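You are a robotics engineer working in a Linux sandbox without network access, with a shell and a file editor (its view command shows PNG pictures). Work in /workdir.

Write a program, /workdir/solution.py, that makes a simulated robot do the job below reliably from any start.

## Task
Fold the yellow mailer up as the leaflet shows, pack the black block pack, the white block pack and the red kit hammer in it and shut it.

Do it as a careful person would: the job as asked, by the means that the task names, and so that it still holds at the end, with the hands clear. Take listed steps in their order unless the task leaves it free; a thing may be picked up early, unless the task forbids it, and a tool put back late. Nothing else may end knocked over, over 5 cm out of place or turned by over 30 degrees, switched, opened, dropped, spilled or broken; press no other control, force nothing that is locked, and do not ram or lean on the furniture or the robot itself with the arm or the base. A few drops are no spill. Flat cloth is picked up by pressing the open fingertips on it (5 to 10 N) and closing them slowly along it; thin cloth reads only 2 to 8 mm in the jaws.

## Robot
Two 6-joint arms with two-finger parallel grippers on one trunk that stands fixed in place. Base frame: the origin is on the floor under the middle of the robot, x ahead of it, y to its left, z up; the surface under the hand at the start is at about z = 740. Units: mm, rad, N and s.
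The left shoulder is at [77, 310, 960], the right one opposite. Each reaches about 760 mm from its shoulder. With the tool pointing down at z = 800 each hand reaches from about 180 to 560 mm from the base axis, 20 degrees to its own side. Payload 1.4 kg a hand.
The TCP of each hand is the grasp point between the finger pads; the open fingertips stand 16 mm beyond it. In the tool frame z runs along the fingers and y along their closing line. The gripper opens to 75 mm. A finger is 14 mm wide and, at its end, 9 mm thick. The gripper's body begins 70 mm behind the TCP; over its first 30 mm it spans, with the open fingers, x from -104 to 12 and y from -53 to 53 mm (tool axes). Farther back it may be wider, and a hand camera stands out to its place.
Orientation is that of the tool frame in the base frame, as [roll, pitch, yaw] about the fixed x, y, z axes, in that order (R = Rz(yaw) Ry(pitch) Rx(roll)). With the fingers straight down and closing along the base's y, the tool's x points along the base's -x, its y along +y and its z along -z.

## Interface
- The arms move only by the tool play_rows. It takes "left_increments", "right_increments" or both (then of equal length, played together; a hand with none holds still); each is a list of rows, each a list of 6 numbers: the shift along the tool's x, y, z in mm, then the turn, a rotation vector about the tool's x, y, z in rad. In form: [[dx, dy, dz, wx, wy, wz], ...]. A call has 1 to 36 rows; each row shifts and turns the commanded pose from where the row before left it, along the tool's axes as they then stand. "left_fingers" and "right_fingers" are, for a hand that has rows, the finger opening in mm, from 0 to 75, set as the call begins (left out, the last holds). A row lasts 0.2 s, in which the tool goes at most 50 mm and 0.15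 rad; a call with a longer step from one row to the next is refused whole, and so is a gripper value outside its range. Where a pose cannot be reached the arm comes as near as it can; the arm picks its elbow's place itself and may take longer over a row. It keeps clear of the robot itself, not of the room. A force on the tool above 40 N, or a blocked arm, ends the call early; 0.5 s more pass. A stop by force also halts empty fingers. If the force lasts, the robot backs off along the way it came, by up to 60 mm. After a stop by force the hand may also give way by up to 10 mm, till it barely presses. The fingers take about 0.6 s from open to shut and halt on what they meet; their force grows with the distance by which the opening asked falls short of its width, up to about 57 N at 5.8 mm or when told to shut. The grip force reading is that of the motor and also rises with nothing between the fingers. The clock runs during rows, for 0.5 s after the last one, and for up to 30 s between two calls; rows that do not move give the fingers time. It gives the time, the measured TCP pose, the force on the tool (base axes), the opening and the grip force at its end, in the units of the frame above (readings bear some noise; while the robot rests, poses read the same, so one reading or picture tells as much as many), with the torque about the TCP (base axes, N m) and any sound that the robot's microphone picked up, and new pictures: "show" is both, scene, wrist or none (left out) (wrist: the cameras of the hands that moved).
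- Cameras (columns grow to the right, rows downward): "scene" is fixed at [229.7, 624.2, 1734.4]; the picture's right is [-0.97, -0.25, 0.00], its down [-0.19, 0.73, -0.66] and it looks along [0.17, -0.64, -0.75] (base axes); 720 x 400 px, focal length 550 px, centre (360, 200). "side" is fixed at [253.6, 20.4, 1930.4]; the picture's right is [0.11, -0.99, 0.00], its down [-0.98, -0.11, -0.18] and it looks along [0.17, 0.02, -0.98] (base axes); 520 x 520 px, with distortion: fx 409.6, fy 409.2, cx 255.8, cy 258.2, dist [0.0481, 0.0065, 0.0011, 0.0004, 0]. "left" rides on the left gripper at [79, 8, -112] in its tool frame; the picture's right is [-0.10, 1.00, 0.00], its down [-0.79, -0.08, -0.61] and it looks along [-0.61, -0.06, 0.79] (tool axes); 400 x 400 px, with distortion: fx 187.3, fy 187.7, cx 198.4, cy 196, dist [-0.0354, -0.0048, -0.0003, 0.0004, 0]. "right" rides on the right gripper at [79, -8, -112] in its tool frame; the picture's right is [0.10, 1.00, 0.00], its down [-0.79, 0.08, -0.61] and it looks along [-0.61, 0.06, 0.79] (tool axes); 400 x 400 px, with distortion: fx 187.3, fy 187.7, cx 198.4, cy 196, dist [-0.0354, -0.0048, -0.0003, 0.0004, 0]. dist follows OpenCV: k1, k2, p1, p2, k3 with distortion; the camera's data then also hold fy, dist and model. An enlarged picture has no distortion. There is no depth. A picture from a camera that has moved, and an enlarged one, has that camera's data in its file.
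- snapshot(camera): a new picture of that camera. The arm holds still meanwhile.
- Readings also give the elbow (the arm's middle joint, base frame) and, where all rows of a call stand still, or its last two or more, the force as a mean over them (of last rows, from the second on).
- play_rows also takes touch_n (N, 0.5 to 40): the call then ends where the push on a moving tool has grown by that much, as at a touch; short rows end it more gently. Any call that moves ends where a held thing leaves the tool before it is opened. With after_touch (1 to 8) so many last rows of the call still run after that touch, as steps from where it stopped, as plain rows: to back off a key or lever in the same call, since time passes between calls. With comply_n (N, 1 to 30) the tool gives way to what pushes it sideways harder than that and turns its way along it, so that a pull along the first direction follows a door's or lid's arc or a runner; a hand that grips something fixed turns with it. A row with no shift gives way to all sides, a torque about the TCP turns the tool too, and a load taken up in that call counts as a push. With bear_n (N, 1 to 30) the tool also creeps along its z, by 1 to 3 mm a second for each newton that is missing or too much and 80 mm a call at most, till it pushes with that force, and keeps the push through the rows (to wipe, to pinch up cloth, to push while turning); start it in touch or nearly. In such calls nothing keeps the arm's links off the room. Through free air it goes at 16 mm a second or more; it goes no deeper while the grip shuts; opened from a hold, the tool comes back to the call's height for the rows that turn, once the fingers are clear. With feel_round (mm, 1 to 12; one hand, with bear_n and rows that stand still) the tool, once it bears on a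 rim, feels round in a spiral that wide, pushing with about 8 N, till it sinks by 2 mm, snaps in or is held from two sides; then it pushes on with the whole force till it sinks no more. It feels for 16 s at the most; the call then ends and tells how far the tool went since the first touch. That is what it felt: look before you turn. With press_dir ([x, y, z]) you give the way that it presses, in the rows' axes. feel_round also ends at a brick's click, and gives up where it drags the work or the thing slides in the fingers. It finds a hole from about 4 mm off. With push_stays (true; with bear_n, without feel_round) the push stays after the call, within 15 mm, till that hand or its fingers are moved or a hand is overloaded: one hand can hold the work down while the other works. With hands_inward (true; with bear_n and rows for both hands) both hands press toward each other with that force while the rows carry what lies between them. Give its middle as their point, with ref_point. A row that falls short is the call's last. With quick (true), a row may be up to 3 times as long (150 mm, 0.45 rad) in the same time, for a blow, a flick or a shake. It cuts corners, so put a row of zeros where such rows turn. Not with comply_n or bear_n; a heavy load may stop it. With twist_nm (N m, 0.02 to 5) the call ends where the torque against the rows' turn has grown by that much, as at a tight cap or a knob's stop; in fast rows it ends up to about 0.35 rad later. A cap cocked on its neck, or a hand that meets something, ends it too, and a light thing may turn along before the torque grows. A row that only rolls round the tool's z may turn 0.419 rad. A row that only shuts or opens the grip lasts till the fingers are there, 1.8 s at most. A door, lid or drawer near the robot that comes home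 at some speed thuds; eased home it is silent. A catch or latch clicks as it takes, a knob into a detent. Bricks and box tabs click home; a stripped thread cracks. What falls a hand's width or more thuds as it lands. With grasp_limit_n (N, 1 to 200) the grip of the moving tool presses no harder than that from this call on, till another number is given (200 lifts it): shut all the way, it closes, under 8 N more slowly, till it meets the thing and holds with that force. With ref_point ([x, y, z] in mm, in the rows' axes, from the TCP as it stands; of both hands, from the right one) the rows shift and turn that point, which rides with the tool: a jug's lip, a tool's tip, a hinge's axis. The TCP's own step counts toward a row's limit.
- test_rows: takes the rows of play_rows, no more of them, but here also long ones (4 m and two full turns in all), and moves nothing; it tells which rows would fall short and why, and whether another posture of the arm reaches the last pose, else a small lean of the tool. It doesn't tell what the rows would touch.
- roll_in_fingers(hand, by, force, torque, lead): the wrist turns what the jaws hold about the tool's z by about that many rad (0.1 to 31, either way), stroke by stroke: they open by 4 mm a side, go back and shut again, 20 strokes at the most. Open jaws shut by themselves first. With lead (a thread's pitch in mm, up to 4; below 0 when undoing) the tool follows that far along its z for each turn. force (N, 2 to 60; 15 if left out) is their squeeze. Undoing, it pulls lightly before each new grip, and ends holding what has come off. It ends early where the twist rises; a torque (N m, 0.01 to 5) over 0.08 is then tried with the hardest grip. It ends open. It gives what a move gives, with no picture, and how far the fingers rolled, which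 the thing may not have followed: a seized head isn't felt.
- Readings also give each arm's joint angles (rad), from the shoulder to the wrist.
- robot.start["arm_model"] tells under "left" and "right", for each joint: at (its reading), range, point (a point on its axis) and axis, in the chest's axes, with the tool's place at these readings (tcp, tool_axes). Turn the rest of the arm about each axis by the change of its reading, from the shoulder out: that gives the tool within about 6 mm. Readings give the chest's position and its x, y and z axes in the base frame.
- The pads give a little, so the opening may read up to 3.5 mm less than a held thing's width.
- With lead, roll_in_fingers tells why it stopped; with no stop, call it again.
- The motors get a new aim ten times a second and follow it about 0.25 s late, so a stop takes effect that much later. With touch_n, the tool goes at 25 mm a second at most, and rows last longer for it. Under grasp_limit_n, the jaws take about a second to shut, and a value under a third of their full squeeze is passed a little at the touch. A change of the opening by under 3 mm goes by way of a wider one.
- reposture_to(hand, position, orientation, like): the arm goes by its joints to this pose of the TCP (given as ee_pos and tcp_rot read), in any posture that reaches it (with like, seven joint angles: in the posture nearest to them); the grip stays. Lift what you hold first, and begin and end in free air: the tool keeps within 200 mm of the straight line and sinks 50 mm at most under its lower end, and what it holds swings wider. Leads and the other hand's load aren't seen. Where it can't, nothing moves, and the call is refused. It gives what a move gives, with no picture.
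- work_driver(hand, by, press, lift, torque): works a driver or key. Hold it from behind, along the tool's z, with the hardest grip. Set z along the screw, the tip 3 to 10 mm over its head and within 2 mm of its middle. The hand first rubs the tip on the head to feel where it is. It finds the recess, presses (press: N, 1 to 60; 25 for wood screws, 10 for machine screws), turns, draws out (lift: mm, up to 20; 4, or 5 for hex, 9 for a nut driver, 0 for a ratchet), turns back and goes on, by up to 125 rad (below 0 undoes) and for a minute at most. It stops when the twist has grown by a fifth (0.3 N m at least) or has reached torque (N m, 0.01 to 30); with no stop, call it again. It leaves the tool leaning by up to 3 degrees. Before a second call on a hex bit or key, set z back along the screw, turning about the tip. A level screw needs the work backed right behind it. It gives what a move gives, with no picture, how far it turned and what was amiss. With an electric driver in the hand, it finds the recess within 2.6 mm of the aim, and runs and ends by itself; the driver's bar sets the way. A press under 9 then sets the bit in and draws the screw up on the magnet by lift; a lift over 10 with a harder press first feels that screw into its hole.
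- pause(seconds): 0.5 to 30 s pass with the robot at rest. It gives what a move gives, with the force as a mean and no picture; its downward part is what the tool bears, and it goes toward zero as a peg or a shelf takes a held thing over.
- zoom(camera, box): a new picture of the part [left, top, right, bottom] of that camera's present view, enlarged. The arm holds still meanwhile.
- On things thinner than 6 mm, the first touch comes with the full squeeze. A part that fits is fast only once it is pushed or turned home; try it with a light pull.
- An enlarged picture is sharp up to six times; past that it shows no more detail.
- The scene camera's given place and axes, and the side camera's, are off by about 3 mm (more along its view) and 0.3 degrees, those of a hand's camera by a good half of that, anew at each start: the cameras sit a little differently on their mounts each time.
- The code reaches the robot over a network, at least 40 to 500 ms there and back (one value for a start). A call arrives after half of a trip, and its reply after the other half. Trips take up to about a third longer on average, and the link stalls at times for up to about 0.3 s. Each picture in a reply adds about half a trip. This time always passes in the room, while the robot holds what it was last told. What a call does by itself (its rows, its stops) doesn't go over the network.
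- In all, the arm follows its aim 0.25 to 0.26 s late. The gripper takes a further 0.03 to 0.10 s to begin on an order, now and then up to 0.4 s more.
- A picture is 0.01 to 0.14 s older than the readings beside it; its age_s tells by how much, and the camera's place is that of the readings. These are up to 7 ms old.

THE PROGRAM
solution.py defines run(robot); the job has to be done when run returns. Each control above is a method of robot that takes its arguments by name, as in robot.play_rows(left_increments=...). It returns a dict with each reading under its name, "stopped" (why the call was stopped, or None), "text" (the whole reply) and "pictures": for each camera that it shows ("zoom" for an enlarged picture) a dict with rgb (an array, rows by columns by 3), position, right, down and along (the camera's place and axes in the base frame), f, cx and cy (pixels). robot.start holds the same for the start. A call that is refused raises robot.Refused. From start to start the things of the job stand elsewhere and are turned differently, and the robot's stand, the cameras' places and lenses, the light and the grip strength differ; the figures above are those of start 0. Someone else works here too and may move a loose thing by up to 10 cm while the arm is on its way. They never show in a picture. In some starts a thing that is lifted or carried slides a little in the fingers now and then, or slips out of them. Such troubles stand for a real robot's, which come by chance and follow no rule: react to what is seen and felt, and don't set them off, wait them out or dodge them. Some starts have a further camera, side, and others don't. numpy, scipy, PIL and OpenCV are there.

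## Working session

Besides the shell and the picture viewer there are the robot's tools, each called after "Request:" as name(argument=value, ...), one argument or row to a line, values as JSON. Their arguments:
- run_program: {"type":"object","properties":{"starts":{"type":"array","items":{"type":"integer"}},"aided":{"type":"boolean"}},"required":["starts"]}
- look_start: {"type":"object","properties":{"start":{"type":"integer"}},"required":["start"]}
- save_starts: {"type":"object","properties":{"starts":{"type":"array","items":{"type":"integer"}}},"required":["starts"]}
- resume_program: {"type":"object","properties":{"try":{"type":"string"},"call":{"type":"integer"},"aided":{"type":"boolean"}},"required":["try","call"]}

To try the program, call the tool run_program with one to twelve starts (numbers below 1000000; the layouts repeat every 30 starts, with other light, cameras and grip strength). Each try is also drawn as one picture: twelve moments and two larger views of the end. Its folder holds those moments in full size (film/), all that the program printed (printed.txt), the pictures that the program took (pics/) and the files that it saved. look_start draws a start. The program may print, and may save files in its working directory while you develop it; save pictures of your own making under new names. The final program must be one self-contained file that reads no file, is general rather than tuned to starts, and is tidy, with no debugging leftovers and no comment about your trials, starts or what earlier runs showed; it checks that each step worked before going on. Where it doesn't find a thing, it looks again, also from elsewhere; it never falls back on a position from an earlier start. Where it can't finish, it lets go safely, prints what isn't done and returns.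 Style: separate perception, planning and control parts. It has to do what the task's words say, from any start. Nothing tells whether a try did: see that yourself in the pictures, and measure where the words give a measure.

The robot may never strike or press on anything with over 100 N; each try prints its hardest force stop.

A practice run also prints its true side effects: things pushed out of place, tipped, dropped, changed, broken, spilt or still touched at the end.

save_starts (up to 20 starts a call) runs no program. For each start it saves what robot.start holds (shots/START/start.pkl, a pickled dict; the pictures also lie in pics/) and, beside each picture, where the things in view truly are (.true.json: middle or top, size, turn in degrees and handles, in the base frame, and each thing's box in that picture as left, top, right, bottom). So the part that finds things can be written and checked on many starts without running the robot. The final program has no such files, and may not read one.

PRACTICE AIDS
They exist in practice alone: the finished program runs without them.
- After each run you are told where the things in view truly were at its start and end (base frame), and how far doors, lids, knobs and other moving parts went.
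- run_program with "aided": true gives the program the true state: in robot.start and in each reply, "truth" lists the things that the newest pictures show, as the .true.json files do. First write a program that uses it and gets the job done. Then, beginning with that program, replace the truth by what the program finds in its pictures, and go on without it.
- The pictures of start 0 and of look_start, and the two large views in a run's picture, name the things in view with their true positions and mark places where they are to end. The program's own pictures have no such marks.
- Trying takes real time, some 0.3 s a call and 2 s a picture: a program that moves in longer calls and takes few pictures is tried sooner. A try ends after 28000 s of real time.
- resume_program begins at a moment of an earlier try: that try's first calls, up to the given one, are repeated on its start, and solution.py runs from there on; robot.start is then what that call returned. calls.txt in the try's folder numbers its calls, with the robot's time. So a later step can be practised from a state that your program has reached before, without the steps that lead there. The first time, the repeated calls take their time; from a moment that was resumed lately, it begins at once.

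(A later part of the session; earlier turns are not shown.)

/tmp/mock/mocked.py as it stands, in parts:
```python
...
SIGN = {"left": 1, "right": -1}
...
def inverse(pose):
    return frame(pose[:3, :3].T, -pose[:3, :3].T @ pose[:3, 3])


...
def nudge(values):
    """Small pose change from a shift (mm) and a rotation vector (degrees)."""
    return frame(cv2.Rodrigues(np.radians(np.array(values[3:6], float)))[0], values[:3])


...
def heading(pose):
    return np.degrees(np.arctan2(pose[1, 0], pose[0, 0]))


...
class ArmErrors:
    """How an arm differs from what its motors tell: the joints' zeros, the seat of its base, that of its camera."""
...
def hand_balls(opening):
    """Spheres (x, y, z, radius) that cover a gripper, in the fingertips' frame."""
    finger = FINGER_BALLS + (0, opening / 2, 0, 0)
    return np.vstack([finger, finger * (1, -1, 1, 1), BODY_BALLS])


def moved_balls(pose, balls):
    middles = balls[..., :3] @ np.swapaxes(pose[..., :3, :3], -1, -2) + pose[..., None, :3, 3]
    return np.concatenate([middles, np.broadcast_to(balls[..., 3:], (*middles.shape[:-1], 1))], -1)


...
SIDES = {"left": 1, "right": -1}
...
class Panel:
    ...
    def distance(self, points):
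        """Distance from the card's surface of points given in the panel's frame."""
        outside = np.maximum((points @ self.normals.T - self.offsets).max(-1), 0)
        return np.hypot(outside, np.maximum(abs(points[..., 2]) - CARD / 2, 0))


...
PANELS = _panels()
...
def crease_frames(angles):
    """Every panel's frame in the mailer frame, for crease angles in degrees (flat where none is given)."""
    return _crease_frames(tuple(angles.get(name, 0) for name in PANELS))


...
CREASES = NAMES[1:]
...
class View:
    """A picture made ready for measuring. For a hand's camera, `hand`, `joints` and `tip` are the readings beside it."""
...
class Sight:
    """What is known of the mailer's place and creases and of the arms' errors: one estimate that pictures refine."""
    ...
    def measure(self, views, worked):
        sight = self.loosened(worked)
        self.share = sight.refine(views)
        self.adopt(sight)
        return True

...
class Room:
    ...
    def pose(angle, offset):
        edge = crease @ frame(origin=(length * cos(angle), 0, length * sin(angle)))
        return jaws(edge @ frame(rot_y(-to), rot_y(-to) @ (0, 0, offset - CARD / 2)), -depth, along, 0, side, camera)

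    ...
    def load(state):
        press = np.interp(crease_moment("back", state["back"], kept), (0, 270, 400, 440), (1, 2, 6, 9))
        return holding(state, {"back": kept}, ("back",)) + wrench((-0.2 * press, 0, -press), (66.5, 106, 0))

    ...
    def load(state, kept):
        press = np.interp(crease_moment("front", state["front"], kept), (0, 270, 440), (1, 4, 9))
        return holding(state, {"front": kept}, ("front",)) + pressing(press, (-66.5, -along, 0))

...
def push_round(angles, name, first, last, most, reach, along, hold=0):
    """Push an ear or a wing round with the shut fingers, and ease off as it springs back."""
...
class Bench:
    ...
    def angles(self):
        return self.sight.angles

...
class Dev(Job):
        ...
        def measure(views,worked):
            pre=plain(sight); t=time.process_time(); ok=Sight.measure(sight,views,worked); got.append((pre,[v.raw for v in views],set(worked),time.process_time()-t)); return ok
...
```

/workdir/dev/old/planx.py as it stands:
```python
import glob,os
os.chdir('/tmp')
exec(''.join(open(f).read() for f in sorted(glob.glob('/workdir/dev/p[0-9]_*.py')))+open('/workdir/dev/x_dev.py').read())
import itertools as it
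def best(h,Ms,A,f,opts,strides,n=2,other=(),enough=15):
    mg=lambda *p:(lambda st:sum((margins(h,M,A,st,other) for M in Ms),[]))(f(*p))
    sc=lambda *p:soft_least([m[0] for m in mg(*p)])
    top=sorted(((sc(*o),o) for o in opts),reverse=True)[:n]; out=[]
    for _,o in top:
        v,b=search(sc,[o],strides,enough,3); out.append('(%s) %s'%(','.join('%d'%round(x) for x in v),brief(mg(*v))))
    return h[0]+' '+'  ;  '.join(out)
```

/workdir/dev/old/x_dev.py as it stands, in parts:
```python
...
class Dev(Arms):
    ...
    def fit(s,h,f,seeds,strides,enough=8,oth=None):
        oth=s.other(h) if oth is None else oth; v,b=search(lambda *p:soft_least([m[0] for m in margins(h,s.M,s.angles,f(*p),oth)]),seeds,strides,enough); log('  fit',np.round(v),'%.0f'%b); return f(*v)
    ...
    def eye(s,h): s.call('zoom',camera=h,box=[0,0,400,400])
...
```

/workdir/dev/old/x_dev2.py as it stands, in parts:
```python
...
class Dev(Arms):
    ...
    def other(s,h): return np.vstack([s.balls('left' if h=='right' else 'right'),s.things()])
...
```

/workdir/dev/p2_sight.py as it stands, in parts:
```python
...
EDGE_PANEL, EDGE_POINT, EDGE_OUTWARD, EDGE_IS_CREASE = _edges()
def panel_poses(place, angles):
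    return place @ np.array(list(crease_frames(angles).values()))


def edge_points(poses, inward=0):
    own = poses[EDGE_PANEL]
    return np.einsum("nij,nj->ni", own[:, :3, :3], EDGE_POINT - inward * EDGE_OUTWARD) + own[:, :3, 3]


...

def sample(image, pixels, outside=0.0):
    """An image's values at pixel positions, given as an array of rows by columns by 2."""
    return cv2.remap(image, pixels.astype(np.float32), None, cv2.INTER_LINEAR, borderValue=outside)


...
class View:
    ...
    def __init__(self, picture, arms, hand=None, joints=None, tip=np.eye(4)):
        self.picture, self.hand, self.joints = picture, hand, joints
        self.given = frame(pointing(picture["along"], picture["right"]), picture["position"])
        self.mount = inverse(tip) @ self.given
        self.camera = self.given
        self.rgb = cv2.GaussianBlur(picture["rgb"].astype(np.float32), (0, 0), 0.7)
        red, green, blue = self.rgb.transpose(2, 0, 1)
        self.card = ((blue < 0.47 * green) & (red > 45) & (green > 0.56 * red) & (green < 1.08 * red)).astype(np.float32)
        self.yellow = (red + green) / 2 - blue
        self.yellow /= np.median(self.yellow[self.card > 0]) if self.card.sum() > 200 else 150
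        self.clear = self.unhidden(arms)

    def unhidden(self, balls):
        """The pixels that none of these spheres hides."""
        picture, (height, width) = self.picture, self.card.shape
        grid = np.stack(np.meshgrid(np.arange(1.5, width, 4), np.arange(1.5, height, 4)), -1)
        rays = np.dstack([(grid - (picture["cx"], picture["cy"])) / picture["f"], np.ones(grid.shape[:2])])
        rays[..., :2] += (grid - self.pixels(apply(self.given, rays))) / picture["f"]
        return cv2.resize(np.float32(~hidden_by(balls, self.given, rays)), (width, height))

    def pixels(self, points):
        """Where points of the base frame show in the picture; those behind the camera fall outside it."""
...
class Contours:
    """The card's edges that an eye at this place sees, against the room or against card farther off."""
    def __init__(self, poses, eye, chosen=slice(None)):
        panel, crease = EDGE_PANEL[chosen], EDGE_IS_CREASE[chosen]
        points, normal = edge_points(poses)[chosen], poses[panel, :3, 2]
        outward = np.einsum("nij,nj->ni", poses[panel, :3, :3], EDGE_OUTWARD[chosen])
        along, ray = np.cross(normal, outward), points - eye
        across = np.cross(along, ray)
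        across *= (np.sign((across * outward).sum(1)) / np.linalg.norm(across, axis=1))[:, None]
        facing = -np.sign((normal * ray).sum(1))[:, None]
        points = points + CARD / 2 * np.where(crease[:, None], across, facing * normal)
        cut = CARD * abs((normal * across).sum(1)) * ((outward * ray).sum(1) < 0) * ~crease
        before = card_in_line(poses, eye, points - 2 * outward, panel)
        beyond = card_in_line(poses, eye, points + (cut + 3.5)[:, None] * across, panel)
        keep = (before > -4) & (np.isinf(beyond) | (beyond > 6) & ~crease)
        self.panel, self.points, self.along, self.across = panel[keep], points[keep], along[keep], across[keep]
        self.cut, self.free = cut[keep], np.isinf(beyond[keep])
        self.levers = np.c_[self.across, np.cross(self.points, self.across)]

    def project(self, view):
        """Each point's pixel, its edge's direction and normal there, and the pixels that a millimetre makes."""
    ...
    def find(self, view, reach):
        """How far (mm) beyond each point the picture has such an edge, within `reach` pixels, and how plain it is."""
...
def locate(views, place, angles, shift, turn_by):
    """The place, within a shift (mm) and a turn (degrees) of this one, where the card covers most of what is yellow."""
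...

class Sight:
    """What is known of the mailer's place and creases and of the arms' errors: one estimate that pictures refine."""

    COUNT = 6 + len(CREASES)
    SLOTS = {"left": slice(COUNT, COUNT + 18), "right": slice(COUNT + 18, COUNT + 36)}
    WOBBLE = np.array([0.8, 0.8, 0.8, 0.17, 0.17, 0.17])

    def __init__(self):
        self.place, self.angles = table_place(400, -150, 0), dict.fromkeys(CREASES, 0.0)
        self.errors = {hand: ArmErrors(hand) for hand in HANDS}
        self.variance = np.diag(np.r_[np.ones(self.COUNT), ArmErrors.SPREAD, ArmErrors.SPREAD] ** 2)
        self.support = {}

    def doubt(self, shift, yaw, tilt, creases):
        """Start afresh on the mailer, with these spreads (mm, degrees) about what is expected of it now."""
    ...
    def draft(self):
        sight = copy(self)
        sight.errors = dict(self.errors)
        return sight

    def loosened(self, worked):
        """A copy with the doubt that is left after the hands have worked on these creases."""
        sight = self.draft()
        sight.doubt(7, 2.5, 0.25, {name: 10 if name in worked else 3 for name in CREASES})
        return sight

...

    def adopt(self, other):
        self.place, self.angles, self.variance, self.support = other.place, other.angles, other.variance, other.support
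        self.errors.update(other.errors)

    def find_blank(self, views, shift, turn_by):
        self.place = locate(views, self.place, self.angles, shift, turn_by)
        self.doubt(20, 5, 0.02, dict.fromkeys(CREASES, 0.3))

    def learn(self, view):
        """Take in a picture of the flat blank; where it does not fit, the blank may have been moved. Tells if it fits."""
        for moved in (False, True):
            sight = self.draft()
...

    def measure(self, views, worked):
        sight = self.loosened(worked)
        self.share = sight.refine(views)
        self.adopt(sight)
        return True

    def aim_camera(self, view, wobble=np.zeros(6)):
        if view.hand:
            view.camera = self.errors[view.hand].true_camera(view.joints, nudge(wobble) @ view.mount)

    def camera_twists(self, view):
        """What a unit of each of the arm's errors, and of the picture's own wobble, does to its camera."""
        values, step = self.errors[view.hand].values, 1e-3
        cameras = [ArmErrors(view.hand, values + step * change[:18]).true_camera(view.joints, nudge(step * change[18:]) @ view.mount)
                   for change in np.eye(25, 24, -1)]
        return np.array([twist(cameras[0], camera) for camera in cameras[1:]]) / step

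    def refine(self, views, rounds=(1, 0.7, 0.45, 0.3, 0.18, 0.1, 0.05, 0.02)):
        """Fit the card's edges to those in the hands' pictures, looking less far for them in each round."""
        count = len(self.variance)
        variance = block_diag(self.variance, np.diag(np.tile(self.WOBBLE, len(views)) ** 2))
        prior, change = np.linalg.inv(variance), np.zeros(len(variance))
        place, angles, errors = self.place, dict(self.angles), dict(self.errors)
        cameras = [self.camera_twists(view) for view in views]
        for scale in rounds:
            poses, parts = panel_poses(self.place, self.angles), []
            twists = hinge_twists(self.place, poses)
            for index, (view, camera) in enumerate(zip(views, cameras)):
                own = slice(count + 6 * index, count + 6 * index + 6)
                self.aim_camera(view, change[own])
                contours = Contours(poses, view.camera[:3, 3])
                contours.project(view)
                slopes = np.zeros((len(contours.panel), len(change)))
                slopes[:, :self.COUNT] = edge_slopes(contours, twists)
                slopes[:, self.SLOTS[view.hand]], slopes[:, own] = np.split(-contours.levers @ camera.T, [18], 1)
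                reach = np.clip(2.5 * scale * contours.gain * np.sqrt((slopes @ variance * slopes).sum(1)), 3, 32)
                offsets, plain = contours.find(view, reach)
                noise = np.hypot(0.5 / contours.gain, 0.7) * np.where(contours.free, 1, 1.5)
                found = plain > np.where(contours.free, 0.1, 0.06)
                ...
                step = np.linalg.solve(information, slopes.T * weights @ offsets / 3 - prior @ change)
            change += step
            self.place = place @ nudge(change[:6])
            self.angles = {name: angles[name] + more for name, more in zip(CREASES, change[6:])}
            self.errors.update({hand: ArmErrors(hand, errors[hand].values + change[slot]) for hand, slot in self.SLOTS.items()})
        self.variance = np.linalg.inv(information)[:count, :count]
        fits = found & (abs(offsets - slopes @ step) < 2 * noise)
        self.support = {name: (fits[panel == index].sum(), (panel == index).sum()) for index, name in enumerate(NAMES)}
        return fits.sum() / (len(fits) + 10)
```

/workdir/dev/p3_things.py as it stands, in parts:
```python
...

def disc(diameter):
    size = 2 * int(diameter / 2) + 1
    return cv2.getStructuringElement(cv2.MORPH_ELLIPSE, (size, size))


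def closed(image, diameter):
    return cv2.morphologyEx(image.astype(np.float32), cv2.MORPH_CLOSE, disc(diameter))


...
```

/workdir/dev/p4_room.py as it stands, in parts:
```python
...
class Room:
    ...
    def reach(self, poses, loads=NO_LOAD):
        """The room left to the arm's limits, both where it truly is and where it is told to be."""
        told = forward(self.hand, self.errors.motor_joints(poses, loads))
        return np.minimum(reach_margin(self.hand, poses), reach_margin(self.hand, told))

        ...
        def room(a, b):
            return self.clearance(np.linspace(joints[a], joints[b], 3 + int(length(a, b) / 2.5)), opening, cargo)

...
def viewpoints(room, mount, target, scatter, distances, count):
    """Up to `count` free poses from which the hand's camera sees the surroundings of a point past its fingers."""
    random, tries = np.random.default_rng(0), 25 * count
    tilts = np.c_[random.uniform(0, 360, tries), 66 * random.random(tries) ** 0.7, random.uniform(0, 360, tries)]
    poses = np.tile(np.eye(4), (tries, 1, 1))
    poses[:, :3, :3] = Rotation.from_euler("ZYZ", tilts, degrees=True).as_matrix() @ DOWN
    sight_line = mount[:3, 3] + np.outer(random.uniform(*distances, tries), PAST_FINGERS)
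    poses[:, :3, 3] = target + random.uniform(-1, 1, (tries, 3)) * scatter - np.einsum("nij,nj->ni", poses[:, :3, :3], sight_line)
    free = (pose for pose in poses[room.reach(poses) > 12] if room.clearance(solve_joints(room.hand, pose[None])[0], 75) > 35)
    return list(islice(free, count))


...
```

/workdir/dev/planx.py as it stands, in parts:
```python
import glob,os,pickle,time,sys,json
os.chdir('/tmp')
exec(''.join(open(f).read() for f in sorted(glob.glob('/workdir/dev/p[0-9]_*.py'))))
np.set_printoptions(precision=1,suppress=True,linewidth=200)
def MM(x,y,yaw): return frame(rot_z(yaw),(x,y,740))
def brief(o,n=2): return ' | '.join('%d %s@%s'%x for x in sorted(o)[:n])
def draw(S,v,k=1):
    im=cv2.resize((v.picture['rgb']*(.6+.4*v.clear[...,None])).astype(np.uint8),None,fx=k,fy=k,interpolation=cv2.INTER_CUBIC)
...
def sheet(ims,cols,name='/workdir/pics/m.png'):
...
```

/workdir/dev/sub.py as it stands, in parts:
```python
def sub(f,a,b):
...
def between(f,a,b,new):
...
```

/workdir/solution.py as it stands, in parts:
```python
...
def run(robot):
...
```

```bash
cd /workdir/dev && cat > /tmp/e1.py <<'E'
exec(open('/workdir/dev/planx.py').read())
def show(side,v,name):
    s=SIGN[side]; a,b,c,d,e,f=v
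    ang=dict.fromkeys(CREASES,0); ang.update(front=88,back=85); ang[side+' front ear']=82; ang[name]=-6
    st=push_round(ang,name,(s*a,b,s*c),(s*d,e,s*f),146,48,24,12)[1]
    print(side,v)
    for w in st.ways[::-3][::-1]:
        F=crease_frames(w.angles); P=F[name]; B=moved_balls(inverse(P)@w.pose,hand_balls(0))
        dist=PANELS[name].distance(B[:,:3])-B[:,3]; i=dist.argmin(); j=4+dist[4:17].argmin()
        M=-F['back'][:3,1]@(w.load[3:]-np.cross(F['back'][:3,3],w.load[:3]))
        z=inverse(P)[:3,:3]@w.pose[:3,2]
        print(' %4.0f'%w.angles[name],'min %.1f at'%dist[i],B[i,:3].round(),'flank %.1f'%min(dist[4:17].min(),dist[21:].min()),'finger dir',z.round(2)*100,'F',w.load[:3],'Mwall %.0f'%M)
show('right',(100,42,95,110,72,90),'right back ear');show('left',(110,41,75,118,56,90),'left back ear')
show('right',(88,24,68,118,72,90),'right back ear');show('left',(110,44,78,134,47,90),'left back ear')
E
python3 /tmp/e1.py
```

```text
right (100, 42, 95, 110, 72, 90)
   12 min -1.9 at [61. 45. -6.] flank -1.9 finger dir [-71. -70.  -5.] F [-0.5 -0.  -0.2] Mwall 15
   39 min 1.1 at [49. 28. -7.] flank 6.3 finger dir [-72. -63.  29.] F [-0.8  0.5 -0.1] Mwall 24
   66 min 1.2 at [50. 28. -7.] flank 12.9 finger dir [-56. -55.  62.] F [-0.7  1.2 -0.1] Mwall 25
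   92 min 0.0 at [51. 28. -6.] flank 16.5 finger dir [-25. -46.  85.] F [-0.2  1.8 -0.4] Mwall 24
  119 min -0.5 at [45. 29. -5.] flank 13.6 finger dir [ 15. -37.  92.] F [ 0.6  2.2 -1. ] Mwall 23
  146 min 0.1 at [45. 29. -6.] flank 4.0 finger dir [ 54. -28.  79.] F [ 1.7  2.2 -1.7] Mwall -1
left (110, 41, 75, 118, 56, 90)
   12 min -1.6 at [ 59. -30.  -5.] flank -1.2 finger dir [-68.  72. -16.] F [-0.5  0.  -0.2] Mwall 15
   39 min 0.0 at [ 47. -28.  -6.] flank 2.8 finger dir [-72.  68.  15.] F [-0.8 -0.5 -0.1] Mwall 24
   66 min 1.1 at [ 49. -28.  -7.] flank 10.0 finger dir [-60.  64.  47.] F [-0.7 -1.2 -0.1] Mwall 25
   92 min 0.9 at [ 50. -28.  -7.] flank 14.4 finger dir [-35.  61.  71.] F [-0.2 -1.8 -0.4] Mwall 24
  119 min -0.5 at [ 45. -29.  -5.] flank 14.7 finger dir [-1. 56. 83.] F [ 0.6 -2.2 -1. ] Mwall 23
  146 min 0.6 at [ 46. -29.  -7.] flank 5.9 finger dir [36. 52. 77.] F [ 1.7 -2.2 -1.7] Mwall -1
right (88, 24, 68, 118, 72, 90)
   12 min 0.0 at [52. 24. -6.] flank 0.3 finger dir [-47. -88.   2.] F [-0.5 -0.  -0.2] Mwall 15
   39 min 0.7 at [47. 28. -7.] flank 5.6 finger dir [-55. -79.  27.] F [-0.8  0.5 -0.1] Mwall 24
   66 min 1.2 at [49. 28. -7.] flank 11.7 finger dir [-47. -69.  55.] F [-0.7  1.2 -0.1] Mwall 25
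   92 min 0.5 at [50. 29. -6.] flank 15.6 finger dir [-26. -56.  79.] F [-0.2  1.8 -0.4] Mwall 24
  119 min -0.7 at [45. 29. -5.] flank 15.2 finger dir [  7. -42.  90.] F [ 0.6  2.2 -1. ] Mwall 23
  146 min -0.1 at [45. 29. -6.] flank 7.6 finger dir [ 43. -27.  86.] F [ 1.7  2.2 -1.7] Mwall -1
left (110, 44, 78, 134, 47, 90)
   12 min -2.1 at [ 60. -45.  -5.] flank -2.1 finger dir [-70.  69. -18.] F [-0.5  0.  -0.2] Mwall 15
   39 min -0.1 at [ 47. -28.  -6.] flank 1.5 finger dir [-73.  68.  10.] F [-0.8 -0.5 -0.1] Mwall 24
   66 min 1.0 at [ 48. -28.  -7.] flank 8.1 finger dir [-64.  67.  38.] F [-0.7 -1.2 -0.1] Mwall 25
   92 min 1.2 at [ 50. -28.  -7.] flank 12.5 finger dir [-45.  66.  61.] F [-0.2 -1.8 -0.4] Mwall 24
  119 min 0.4 at [ 51. -28.  -6.] flank 14.1 finger dir [-18.  65.  74.] F [ 0.6 -2.2 -1. ] Mwall 23
  146 min 0.3 at [ 46. -29.  -6.] flank 10.2 finger dir [12. 64. 76.] F [ 1.7 -2.2 -1.7] Mwall -1
```

```bash
cd /workdir/dev && cat >> planx.py <<'E'
def short(n): return ''.join(w[0] for w in n.split()) if ' ' in n else n[0].upper()
def unplain(d):
    S=Sight(); vars(S).update(d); S.angles=dict(S.angles); S.errors={h:ArmErrors(h,v) for h,v in d['ev'].items()}; return S
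def load_look(f,i=0):
    got,M,A=pickle.load(open(f,'rb')); pre,raw,worked,_=got[i]
    return unplain(pre),[View(*r) for r in raw],worked,M,A
def looks(*runs): return [f for r in runs for f in sorted(glob.glob(f'/workdir/runs/{r}/look*.pkl'),key=lambda f:(f.split('/')[-2],int(f.split('look')[-1][:-4])))]
E
cat > /tmp/e2.py <<'E'
exec(open('/workdir/dev/planx.py').read())
ims=[]
for f in ['3/look202','3/look292','3/look358','3/look452','0/look303','10/look203']:
    S,V,W,M,A=load_look('/workdir/runs/089_start'+f+'.pkl'); S.measure(V,W)
    for v in V:
        im=draw(S,v); im[(v.card==0)]=im[(v.card==0)]//2+np.uint8([60,60,120]); ims.append(cv2.resize(im,(320,320),interpolation=cv2.INTER_AREA))
sheet(ims,4)
E
python3 /tmp/e2.py
```

```text
(no output)
```

View /workdir/pics/m.png

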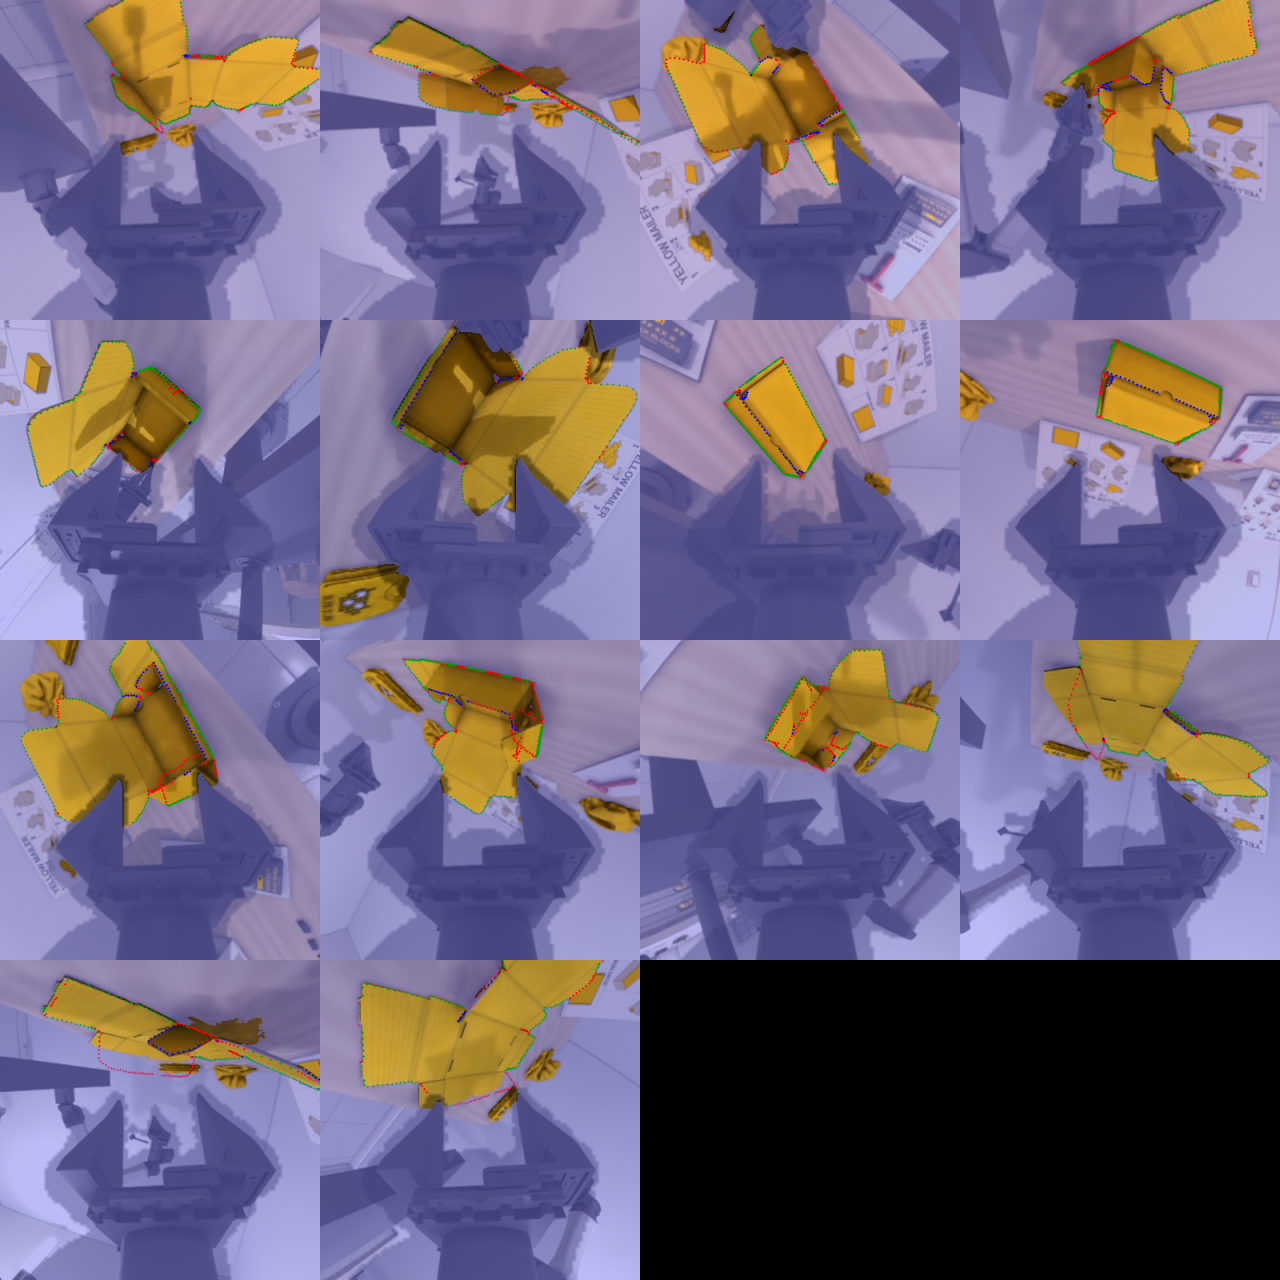

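```bash
cd /workdir/dev && cat sub.py && python3 - <<'E'
from sub import *
f='p2_sight.py'
sub(f,'''class Sight:
''','''def agreement(views, place, angles):
    """How well the pictures bear out this place and these angles, by the card's edges and by what it would cover."""
    poses, score = panel_poses(place, angles), 0.0
    outlines = np.split(edge_points(poses, 2), np.flatnonzero(np.diff(EDGE_PANEL)) + 1)
    for view in views:
        contours = Contours(poses, view.camera[:3, 3])
        contours.project(view)
        offsets, plain = contours.find(view, 4)
        fits = np.minimum(plain / 0.12, 1) * np.exp(-(offsets * contours.gain / 3) ** 2)
        covered = np.zeros(view.card.shape, np.uint8)
        for outline in outlines:
            cv2.fillPoly(covered, [np.int32(4 * view.pixels(outline))], 1, shift=2)
        area = (np.linalg.norm(view.camera[:3, 3] - place[:3, 3]) / view.picture["f"]) ** 2
        score += (fits - 0.35) @ contours.shown + area / 60 * (view.vote * covered).sum()
    return score


def plausible(angles):
    return edge_points(panel_poses(np.eye(4), angles))[:, 2].min() > -3


class Sight:
''')
sub(f,'''        self.clear = self.unhidden(arms)
''','''        self.clear = self.unhidden(arms)
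        self.vote = (1.5 * self.card - 1) * self.clear
''')
sub(f,'''        self.support = {}

''','''        self.measured, self.locked, self.share, self.support = self.angles, set(), 0.0, {}

''')
sub(f,'''{name: 10 if name in worked else 3 for name in CREASES})''','''{name: 0.3 if name in self.locked else 10 if name in worked else 3 for name in CREASES})''')
between(f,'''    def adopt(self, other):''','''    def find_blank(''','''    def adopt(self, other):
        self.place, self.angles, self.variance, self.share = other.place, other.angles, other.variance, other.share
        self.measured = other.angles
        self.errors.update(other.errors)

    def anchor(self):
        """Take the mailer's present place as exact, so that later pictures cannot shift both arms and the room with it."""
        shared = self.variance[:, [0, 1, 5]]
        self.variance = self.variance - 0.98 * shared @ np.linalg.solve(shared[[0, 1, 5]], shared.T)

''')
between(f,'''    def measure(self''','''    def aim_camera(''','''    def measure(self, views, worked):
        """Measure the mailer, also where the last move did not do what was expected. Tells if the pictures fit."""
        fits = [self.fitted(views, worked, self.place, self.angles)]
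        if fits[0].share < 0.55 or set(fits[0].unsupported()) & worked:
            for view in views:
                self.aim_camera(view)
            fits += [self.fitted(views, worked, locate(views, self.place, angles, 60, 20), angles)
                     for angles in (self.angles, self.measured)]
        best = max(fits, key=lambda sight: sight.score)
        if best.share > 0.45:
            self.adopt(best)
        return best.share > 0.45

    def fitted(self, views, worked, place, angles):
        """A copy fitted to the pictures from this guess; creases that do not fit are tried at all angles."""
        for _ in range(4):
            sight = self.draft()
            sight.place, sight.angles = place, angles
            sight = sight.loosened(worked)
            sight.refine(views)
            place, angles = sight.place, sight.angles
            sight.score = best = agreement(views, place, angles)
            for name in sight.unsupported():
                choices = [choice for angle in range(-40, 131, 5) if plausible(choice := {**angles, name: angle})]
                score, choice = max(((agreement(views, place, choice), choice) for choice in choices),
                                    key=lambda entry: entry[0], default=(best, angles))
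                if score > best + 4:
                    best, angles, worked = score, choice, worked | {name}
            if best == sight.score:
                break
        return sight

    def unsupported(self):
        """The creases whose panels should show, but whose edges are not found."""
        return [name for name in CREASES if name not in self.locked and not name.endswith("top")
                and self.support[name][0] < 0.6 * self.support[name][1] - 1]

''')
sub(f,'''        return fits.sum() / (len(fits) + 10)''','''        self.share = fits.sum() / (len(fits) + 10)
        return self.share''')
E
cat > /tmp/e3.py <<'E'
exec(open('/workdir/dev/planx.py').read())
fs=looks(*sys.argv[2:]); part=int(sys.argv[1])
for f in fs[part::2]:
    S,V,W,M,A=load_look(f)
    if not hasattr(S,'locked') or not S.locked:
        S.locked={n for s in SIDES if S.angles[s+' inner']>80 and S.angles[s+' outer']>80 and '_start3' in f for n in CREASES if n.startswith(s) and 'wing' not in n}
        for n in S.locked: S.angles[n]=84 if 'top' in n else 96 if 'inner' in n else 90
    S.measured={n:(max(0,a-60) if n in W else a) for n,a in S.angles.items()}
    t=time.process_time(); ok=S.measure(V,W); t=time.process_time()-t
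    d=inverse(M)@S.place if M is not None else np.eye(4)
    bad=' '.join('%s=%.0f[%.0f]'%(short(n),S.angles[n],A[n]) for n in A if abs(S.angles[n]-A[n])>5)
    if bad or not ok or t>6 or np.linalg.norm(d[:2,3])>12: print(f.split('start')[-1][:-4],ok,'%.2f'%S.share,d[:2,3].round(),'%.1f'%heading(d),'%.1fs'%t,bad,flush=True)
E
export OMP_NUM_THREADS=1; time (python3 /tmp/e3.py 0 '089_*' > /tmp/a.txt & python3 /tmp/e3.py 1 '089_*' > /tmp/b.txt; wait); cat /tmp/a.txt /tmp/b.txt | sort
```

```text
def sub(f,a,b):
    f='/workdir/dev/'+f; s=open(f).read(); assert a in s,(f,a); open(f,'w').write(s.replace(a,b,1))
def between(f,a,b,new):
    f='/workdir/dev/'+f; s=open(f).read(); i=s.index(a); j=s.index(b,i) if b else len(s); open(f,'w').write(s[:i]+new+s[j:])
0/look202 True 0.75 [-8. -4.] -0.1 20.7s 
0/look256 True 0.68 [-4. -8.] 0.3 18.4s 
0/look303 True 0.76 [-4. -8.] -0.1 55.3s 
0/look344 True 0.73 [-3. -3.] -0.1 47.3s li=33[78]
0/look357 True 0.77 [-4. -5.] -0.0 48.5s li=4[78]
0/look373 True 0.69 [-6. -2.] -0.5 18.9s li=10[78]
0/look381 True 0.69 [-4. -2.] -0.1 17.7s li=9[78]
0/look73 True 0.90 [ -8. -10.] -0.1 1.4s 
10/look140 True 0.81 [-0.  2.] -0.1 7.3s 
10/look185 True 0.79 [-1.  3.] -0.5 12.8s 
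10/look203 True 0.81 [-3.  2.] -0.2 6.2s 
10/look222 False 0.65 [-36.   1.] -0.3 46.1s F=68[14]
10/look242 True 0.82 [-5.  2.] -0.9 7.5s 
16/look129 True 0.77 [ -7. -11.] -0.5 9.6s 
3/look105 True 0.80 [-1.  2.] -0.9 7.4s 
3/look147 True 0.56 [ 1. -1.] -0.9 62.1s 
3/look202 True 0.66 [3. 2.] 0.1 9.0s 
3/look227 True 0.68 [2. 1.] -0.5 19.6s lbe=-0[-6]
3/look248 True 0.77 [2. 4.] -0.0 29.6s 
3/look320 True 0.65 [5. 0.] 0.2 12.8s 
3/look358 True 0.81 [1. 3.] -0.8 0.7s rt=84[74]
3/look452 True 0.88 [1. 3.] 0.4 0.2s T=112[97]
real	5m6.917s
user	9m18.679s
sys	0m4.366s
```

```bash
cd /workdir/dev && cat > /tmp/e2.py <<'E'
exec(open('/workdir/dev/planx.py').read())
ims=[]
for f in ['3/look147','3/look248','10/look222','0/look357']:
    S,V,W,M,A=load_look('/workdir/runs/089_start'+f+'.pkl')
    if f[0]!='3': S.angles.update(A); S.place=M
    s=S.loosened(W); t=time.process_time(); s.refine(V); t1=time.process_time(); a=agreement(V,s.place,s.angles); t2=time.process_time()
    print(f,'%.2f'%s.share,'%.0f'%a,'t %.3f %.3f'%(t1-t,t2-t1),[(short(n),*map(int,s.support[n])) for n in s.unsupported()],{short(n):round(a) for n,a in A.items() if abs(a)>3 and f[0]!='3'})
    for v in V:
        im=draw(s,v); im[(v.card==0)]=im[(v.card==0)]//2+np.uint8([60,60,120]); ims.append(cv2.resize(im[:300],(320,240),interpolation=cv2.INTER_AREA))
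sheet(ims,4)
import cProfile,pstats
cProfile.run('for i in range(20): agreement(V,s.place,dict(s.angles,lid=i))','/tmp/p'); pstats.Stats('/tmp/p').sort_stats('tottime').print_stats(7)
E
python3 /tmp/e2.py | cut -c1-200 | grep -v '^$'
```

```text
3/look147 0.57 1424 t 0.371 0.046 [('B', 0, 28), ('L', 14, 80), ('T', 21, 45), ('lbe', 26, 64), ('lw', 25, 57), ('rw', 27, 54), ('ro', 12, 26)] {}
3/look248 0.77 2394 t 0.374 0.039 [('rfe', 23, 42)] {}
10/look222 0.47 3049 t 0.451 0.046 [('F', 25, 73), ('B', 14, 34), ('L', 8, 22), ('T', 20, 39), ('lfe', 4, 47), ('lbe', 44, 90), ('li', 24, 67), ('rfe', 11, 58), ('ri', 33, 111)] {'F': 14, 'B': 26, 'lb
0/look357 0.65 1666 t 0.351 0.033 [('L', 14, 28), ('lfe', 25, 50), ('lo', 12, 51), ('rfe', 6, 23)] {'F': 90, 'B': 90, 'lfe': 82, 'lbe': 81, 'lw': -19, 'li': 78, 'rfe': 81, 'rbe': 81}
Mon Dec 21 18:10:22 2026    /tmp/p
         59363 function calls in 0.546 seconds
   Ordered by: internal time
   List reduced from 114 to 7 due to restriction <7>
   ncalls  tottime  percall  cumtime  percall filename:lineno(function)
       80    0.117    0.001    0.155    0.002 <string>:418(card_in_line)
      360    0.106    0.000    0.172    0.000 <string>:515(at)
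      400    0.051    0.000    0.051    0.000 {remap}
      800    0.045    0.000    0.098    0.000 <string>:466(pixels)
     1840    0.042    0.000    0.042    0.000 {method 'reduce' of 'numpy.ufunc' objects}
       20    0.015    0.001    0.545    0.027 <string>:558(agreement)
       40    0.014    0.000    0.196    0.005 <string>:510(find)
```

View /workdir/pics/m.png

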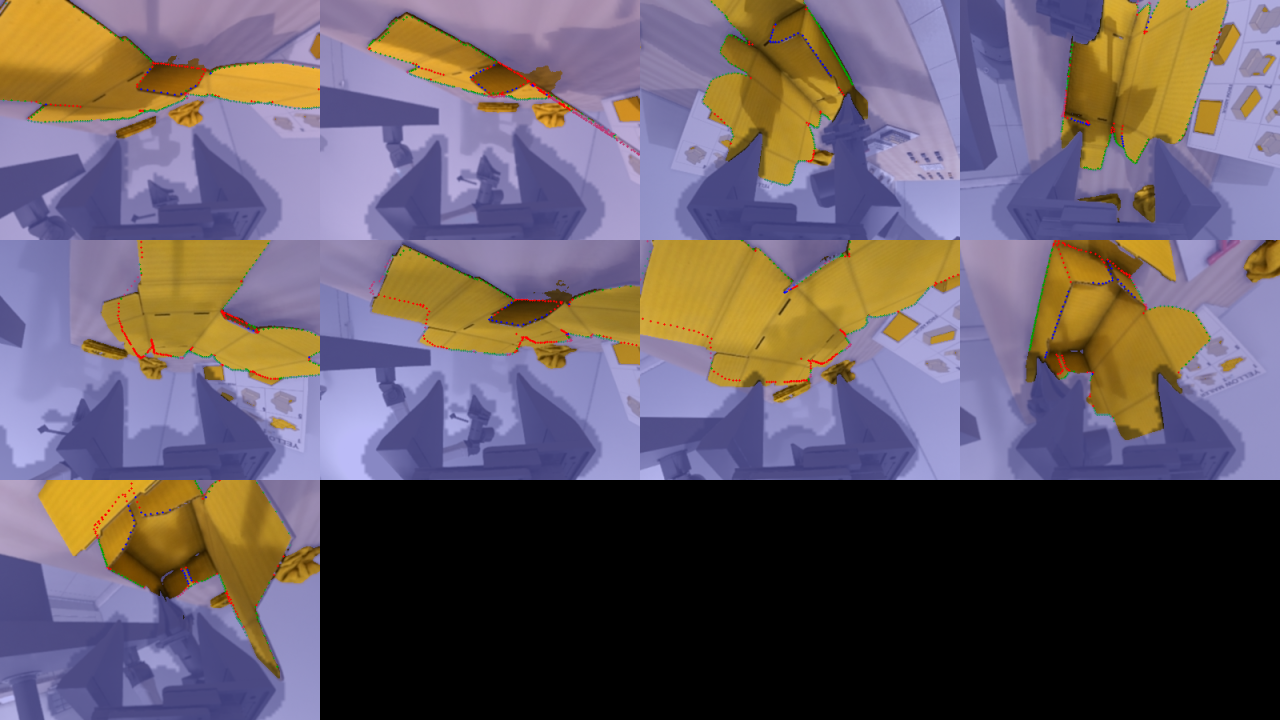

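```bash
cd /workdir/dev && python3 - <<'E'
from sub import *
f='p2_sight.py'
between(f,'''    for view in views:
        contours = Contours(poses, view.camera[:3, 3])
        contours.project(view)
        offsets, plain = contours.find(view, 4)''','''        covered = np.zeros''','''    for view in views:
        contours = Contours(poses, view.camera[:3, 3], slice(None, None, 2))
        contours.project(view)
        drop = -(sample(view.slope, contours.pixels[None])[0] * contours.normal).sum(1)
        fits = np.clip(np.where(contours.free, drop, abs(drop)) / 0.04, 0, 1)
''')
sub(f,'score += (fits - 0.35) @ contours.shown','score += 2 * (fits - 0.4) @ contours.shown')
sub(f,'''        self.vote = (1.5 * self.card - 1) * self.clear
''','''        self.vote = (1.5 * self.card - 1) * self.clear
        self.slope = np.dstack(np.gradient(cv2.GaussianBlur(self.yellow, (0, 0), 1.3))[::-1]) * cv2.dilate(self.card, disc(5))[..., None]
''')
sub(f,'''        keep = (before > -4) & (np.isinf(beyond) | (beyond > 6) & ~crease)''','''        broad = abs((normal * ray).sum(1)) > 0.12 * np.linalg.norm(ray, axis=1)
        keep = broad & (before > -4) & (np.isinf(beyond) | (beyond > 6) & ~crease)''')
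sub(f,'''def sample(image''','''def disc(diameter):
    size = 2 * int(diameter / 2) + 1
    return cv2.getStructuringElement(cv2.MORPH_ELLIPSE, (size, size))


def sample(image''')
between('p3_things.py','def disc(','def closed','')
sub(f,'''        if fits[0].share < 0.55 or set(fits[0].unsupported()) & worked:''','''        if fits[0].share < 0.6:''')
sub(f,'''            for name in sight.unsupported():
''','''            for name in sight.unsupported(worked):
''')
between(f,'''    def unsupported(self)''','''    def aim_camera''','''    def unsupported(self, worked):
        """The creases whose panels should show, but whose edges are not found."""
        return [name for name, (found, shown) in self.support.items() if name in CREASES and name not in self.locked
                and not name.endswith("top") and found < (0.7 if name in worked else 0.5) * shown - 1]

''')
sub('p4_room.py','''    free = (pose for pose in poses[room.reach(poses) > 12]''','''    ray = (poses @ mount)[:, :3, 3] - target
    poses = poses[ray[:, 2] > 0.45 * np.linalg.norm(ray, axis=1)]
    free = (pose for pose in poses[room.reach(poses) > 12]''')
E
export OMP_NUM_THREADS=1; time (python3 /tmp/e3.py 0 '089_*' > /tmp/a.txt & python3 /tmp/e3.py 1 '089_*' > /tmp/b.txt; wait); cat /tmp/a.txt /tmp/b.txt | sort; sed -n '/== 6/,/== 8/p' ../runs/089_start3/log.txt | grep -E "roll|squee|seat|again|grip|nudge|press" | cut -c1-70
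```

```text
0/look202 True 0.74 [-8. -4.] -0.1 4.4s lbe=10[-6]
0/look266 True 0.75 [-5. -8.] -0.5 1.7s rfe=99[81]
0/look303 True 0.72 [-4. -6.] -0.1 6.4s lbe=66[84] lt=76[18] li=1[64]
0/look316 True 0.72 [-4. -6.] -0.6 2.4s rfe=-4[81]
0/look344 True 0.78 [-4. -3.] -0.1 5.3s li=31[78] rfe=20[81]
0/look357 True 0.82 [-4. -5.] -0.0 2.5s li=6[78] rfe=92[81]
0/look373 True 0.78 [-6. -4.] -0.4 4.6s li=6[78]
0/look381 True 0.79 [-4. -4.] -0.0 6.2s li=6[78]
0/look73 True 0.90 [ -8. -10.] -0.1 0.4s 
10/look222 True 0.46 [-5.  2.] -1.1 29.2s F=64[14] B=13[26]
3/look358 True 0.81 [1. 3.] -0.8 0.2s rt=84[74]
3/look452 True 0.88 [1. 3.] 0.5 0.2s T=113[97]
== 6 rolling the left wall into its slots call 292 t733 cpu61
  plan l [98 80 80] 5 left wing@nudge | 9 reach@away 0.0s
    295 nudge l [ 79 134 135] err [-2  2  3] 0deg w 0.0
  plan l [ 0 24 -8] 6 left inner@squeeze | 6 left inner@roll 0.1s
    302 roll l [ -9 184 108] err [-1  3 -2] 0deg w 0.0
    303 roll l [ -8 185 110] err [0 3 0] 0deg w 74.8
    304 roll l [ -9 133 114] err [-1  4  1] 1deg w 74.4
    305 roll l [-10 107  93] err [-2  7  0] 1deg w 74.4
    306 roll l [-9 93 62] err [-1  4 -1] 0deg w 74.5
    307 roll l [-14  95  35] err [-6 -6 -4] 1deg w 74.7
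    308 roll l [-14  97  28] err [-6 -4 -6] 2deg w 49.9
    309 roll l [-14 103  24] err [-6  2 -7] 2deg w 27.2
    310 squeeze l [-13 110  26] err [-5  5 -2] 2deg w 8.3
    311 again l [-11 108  37] err [-3  3 -8] 1deg w 14.3
    312 grip l [-10 109  38] err [-2  4 -6] 1deg w 9.1
    313 seat l [-16 112  10] err [ -8   7 -19] 2deg w 9.4
== 7 rolling the right wall into its slots call 320 t791 cpu62
    329 press l [-63  62  51] err [2 4 3] 1deg w 2.3
  plan r [ 0. 22. -8.] 3 right front ear@squeeze | 3 right front ear@e
    340 roll r [  -7 -183  111] err [ 1 -1  1] 0deg w 0.0
    341 roll r [  -7 -181  112] err [1 1 2] 0deg w 74.8
    342 roll r [  -7 -125  116] err [1 5 3] 2deg w 74.8
    343 roll r [ -7 -94  97] err [1 5 5] 2deg w 74.7
    344 roll r [ -8 -82  65] err [0 6 3] 2deg w 74.7
    345 roll r [-10 -92  40] err [-2  9  1] 3deg w 74.8
    346 roll r [-12 -94  31] err [-4  6 -3] 2deg w 50.1
    347 roll r [-14 -95  28] err [-6  6 -3] 3deg w 27.3
    348 squeeze r [ -12 -101   28] err [-4  4  0] 1deg w 8.3
    349 again r [ -12 -101   40] err [-4  3 -5] 2deg w 14.7
    350 grip r [ -12 -101   40] err [-4  4 -5] 2deg w 10.5
    351 seat r [ -19 -104   31] err [-11   1   3] 3deg w 9.0
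  plan r [28] 9 right top@off | 9 right top@press 0.0s
    361 press r [ -18 -103   73] err [-8 -2 -6] 2deg w 0.0
real	1m18.252s
user	2m2.260s
sys	0m2.050s
```

```bash
cd /workdir/dev && python3 - <<'E'
from sub import *
f='p2_sight.py'
between(f,'def agreement(','def plausible','''def coverage(views, poses):
    """A score that grows with the yellow that the card covers in the pictures, and falls with all else that it covers."""
    outlines, score = np.split(edge_points(poses, 2), np.flatnonzero(np.diff(EDGE_PANEL)) + 1), 0.0
    for view in views:
        covered = np.zeros(view.card.shape, np.uint8)
        for outline in outlines:
            cv2.fillPoly(covered, [np.int32(4 * view.pixels(outline))], 1, shift=2)
        pixel = np.linalg.norm(view.camera[:3, 3] - poses[0, :3, 3]) / view.picture["f"]
        score += pixel ** 2 / 60 * (view.vote * covered).sum()
    return score


def agreement(views, poses):
    """A quick guess at how well the pictures bear out these poses of the panels."""
    score = coverage(views, poses)
    for view in views:
        contours = Contours(poses, view.camera[:3, 3], slice(None, None, 2))
        contours.project(view)
        drop = -(sample(view.slope, contours.pixels[None])[0] * contours.normal).sum(1)
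        score += 2 * (np.clip(np.where(contours.free, drop, abs(drop)) / 0.04, 0, 1) - 0.4) @ contours.shown
    return score


''')
between(f,'def plausible','class Sight','')
between(f,'    def measure(self','    def unsupported','''    def measure(self, views, worked):
        """Measure the mailer, also where the last move did not do what was expected. Tells if the pictures fit."""
        def surprise(angles):
            return sum((0.06 if name in worked else 0.3) * abs(angles[name] - self.angles[name]) for name in CREASES)

        def merit(sight):
            found, shown = np.sum(list(sight.support.values()), 0)
            return found - 0.4 * shown + coverage(views, panel_poses(sight.place, sight.angles)) - surprise(sight.angles)

        best = max(self.fits(views, worked, self.place, self.angles, surprise), key=merit)
        if best.share < 0.6:
            for angles in (self.angles, self.measured):
                best = max(best, *self.fits(views, worked, locate(views, self.place, angles, 60, 20), angles, surprise), key=merit)
        if best.share > 0.5:
            self.adopt(best)
        return best.share > 0.5

    def fits(self, views, worked, place, angles, surprise):
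        """Copies fitted to the pictures from a guess on; between them, creases that do not fit are tried at all angles."""
        def promise(choice):
            poses = panel_poses(place, choice)
            return agreement(views, poses) - surprise(choice) if edge_points(poses)[:, 2].min() > place[2, 3] - 5 else -np.inf

        for _ in range(3):
            sight = self.draft()
            sight.place, sight.angles = place, angles
            sight = sight.loosened(worked)
            sight.refine(views)
            yield sight
            place, angles = sight.place, sight.angles
            for name in sight.unsupported(worked):
                choice = max(({**angles, name: angle} for angle in range(-40, 131, 5)), key=promise)
                if promise(choice) > promise(angles) + 3:
                    angles = choice
            if angles is sight.angles:
                return

''')
E
export OMP_NUM_THREADS=1; time (python3 /tmp/e3.py 0 '089_*' > /tmp/a.txt & python3 /tmp/e3.py 1 '089_*' > /tmp/b.txt; wait); cat /tmp/a.txt /tmp/b.txt | sort
cat > /tmp/e4.py <<'E'
exec(open('/workdir/dev/planx.py').read())
fs=looks(*sys.argv[2:]); part=int(sys.argv[1]); rng=np.random.default_rng(part); n=0
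for f in fs[part::2]:
    S,V,W,M,A=load_look(f); S.measured=dict(S.angles)
    if not S.locked:
        S.locked={n for s in SIDES if S.angles[s+' inner']>80 and S.angles[s+' outer']>80 and '_start3' in f for n in CREASES if n.startswith(s) and 'wing' not in n}
        for n in S.locked: S.angles[n]=84 if 'top' in n else 96 if 'inner' in n else 90
    G=S.draft()
    if not G.measure(V,W): continue
    S.place=G.place@nudge([*rng.uniform(-30,30,2),0,0,0,rng.uniform(-8,8)]); S.measured=dict(G.angles); S.angles=dict(G.angles)
    W2=[n for n in W if n not in S.locked]
    for n in W2[:1]: S.angles[n]+=rng.choice([25,45]); S.measured[n]-=20
    t=time.process_time(); ok=S.measure(V,W); t=time.process_time()-t; d=inverse(G.place)@S.place
    bad=' '.join('%s=%.0f[%.0f]'%(short(n),S.angles[n],G.angles[n]) for n in CREASES if abs(S.angles[n]-G.angles[n])>5)
    if bad or not ok or t>20 or np.linalg.norm(d[:2,3])>3: print(f.split('start')[-1][:-4],ok,'%.2f/%.2f'%(S.share,G.share),d[:2,3].round(),'%.1f'%heading(d),'%.1fs'%t,[short(n) for n in W2[:1]],bad,flush=True)
E
time (python3 /tmp/e4.py 0 '089_*' > /tmp/a.txt & python3 /tmp/e4.py 1 '089_*' > /tmp/b.txt; wait); cat /tmp/a.txt /tmp/b.txt | sort; ls ../runs/089_*/look* | wc -l
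```

```text
0/look202 True 0.74 [-8. -4.] -0.1 2.7s lbe=10[-6]
0/look303 True 0.74 [-4. -7.] -0.1 10.2s lfe=84[90] lbe=67[84] lt=55[18] li=25[64]
0/look344 True 0.75 [-4. -3.] -0.1 6.1s li=31[78]
0/look357 True 0.80 [-4. -5.] -0.1 2.6s li=5[78]
0/look381 True 0.73 [-4. -4.] 0.0 3.7s li=84[78]
0/look73 True 0.90 [ -8. -10.] -0.1 0.6s 
10/look222 False 0.65 [-36.   1.] -0.3 36.0s F=68[14]
10/look73 True 0.87 [-1. -3.] -0.3 12.3s 
3/look358 True 0.81 [1. 3.] -0.8 0.2s rt=84[74]
3/look452 True 0.88 [1. 3.] 0.5 0.1s T=113[97]
0/look100 True 0.92/0.92 [-5.  5.] 0.2 0.4s ['lbe'] 
0/look115 True 0.78/0.82 [ 5. -2.] 0.2 2.5s ['lbe'] lbe=70[47]
0/look202 True 0.77/0.74 [-0. -0.] -0.0 2.8s ['lbe'] lbe=3[10]
0/look303 True 0.76/0.74 [ 1. -0.] 0.1 7.3s ['lw'] lt=36[55] li=45[25]
0/look344 True 0.77/0.75 [-1. -2.] 0.1 2.4s ['lw'] lt=62[71] li=40[31]
0/look381 True 0.76/0.73 [-0.  0.] -0.0 3.9s [] li=95[84]
0/look73 True 0.90/0.90 [8. 1.] -0.0 0.6s [] 
0/look89 True 0.92/0.92 [-2.  5.] -0.0 0.8s [] 
10/look114 True 0.92/0.92 [-1.  4.] -0.1 0.9s [] 
10/look125 True 0.91/0.92 [-3.  2.] -0.0 0.6s ['lbe'] 
10/look154 True 0.73/0.78 [-0. -1.] -0.1 3.8s ['B'] rw=-20[-0]
10/look98 True 0.90/0.90 [6. 8.] 0.4 1.0s [] 
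16/look100 True 0.91/0.92 [5. 5.] 0.2 0.6s ['lbe'] 
16/look129 True 0.79/0.79 [-4. -5.] -0.2 0.3s ['B'] 
16/look143 True 0.81/0.81 [ 3. -1.] -0.0 0.4s ['B'] 
16/look171 True 0.83/0.82 [ 3. -1.] 0.3 0.7s ['B'] 
16/look73 True 0.91/0.92 [-6. -3.] 0.1 0.8s [] 
16/look89 True 0.94/0.94 [-6. -9.] -0.4 0.2s [] 
3/look119 True 0.70/0.76 [ 4. -1.] 0.3 1.1s ['B'] 
3/look133 True 0.78/0.78 [-0. -5.] -0.0 0.9s ['B'] 
3/look163 True 0.85/0.84 [4. 2.] 0.4 0.3s [] 
3/look227 True 0.66/0.68 [-0. -1.] -0.1 8.2s ['B'] lbe=11[-2]
3/look238 True 0.84/0.87 [-2.  2.] 0.2 0.6s [] 
3/look371 True 0.82/0.78 [-3.  1.] 0.6 0.5s [] 
3/look419 True 0.76/0.75 [-0. -0.] 0.0 1.2s ['T'] T=65[50]
3/look452 True 0.87/0.88 [ 2. -1.] -0.3 0.2s ['L'] L=104[79]
3/look79 True 0.89/0.89 [4. 6.] 0.5 0.2s [] 
72
real	1m39.933s
user	2m18.047s
sys	0m5.051s

real	2m16.659s
user	3m47.208s
sys	0m1.831s
```

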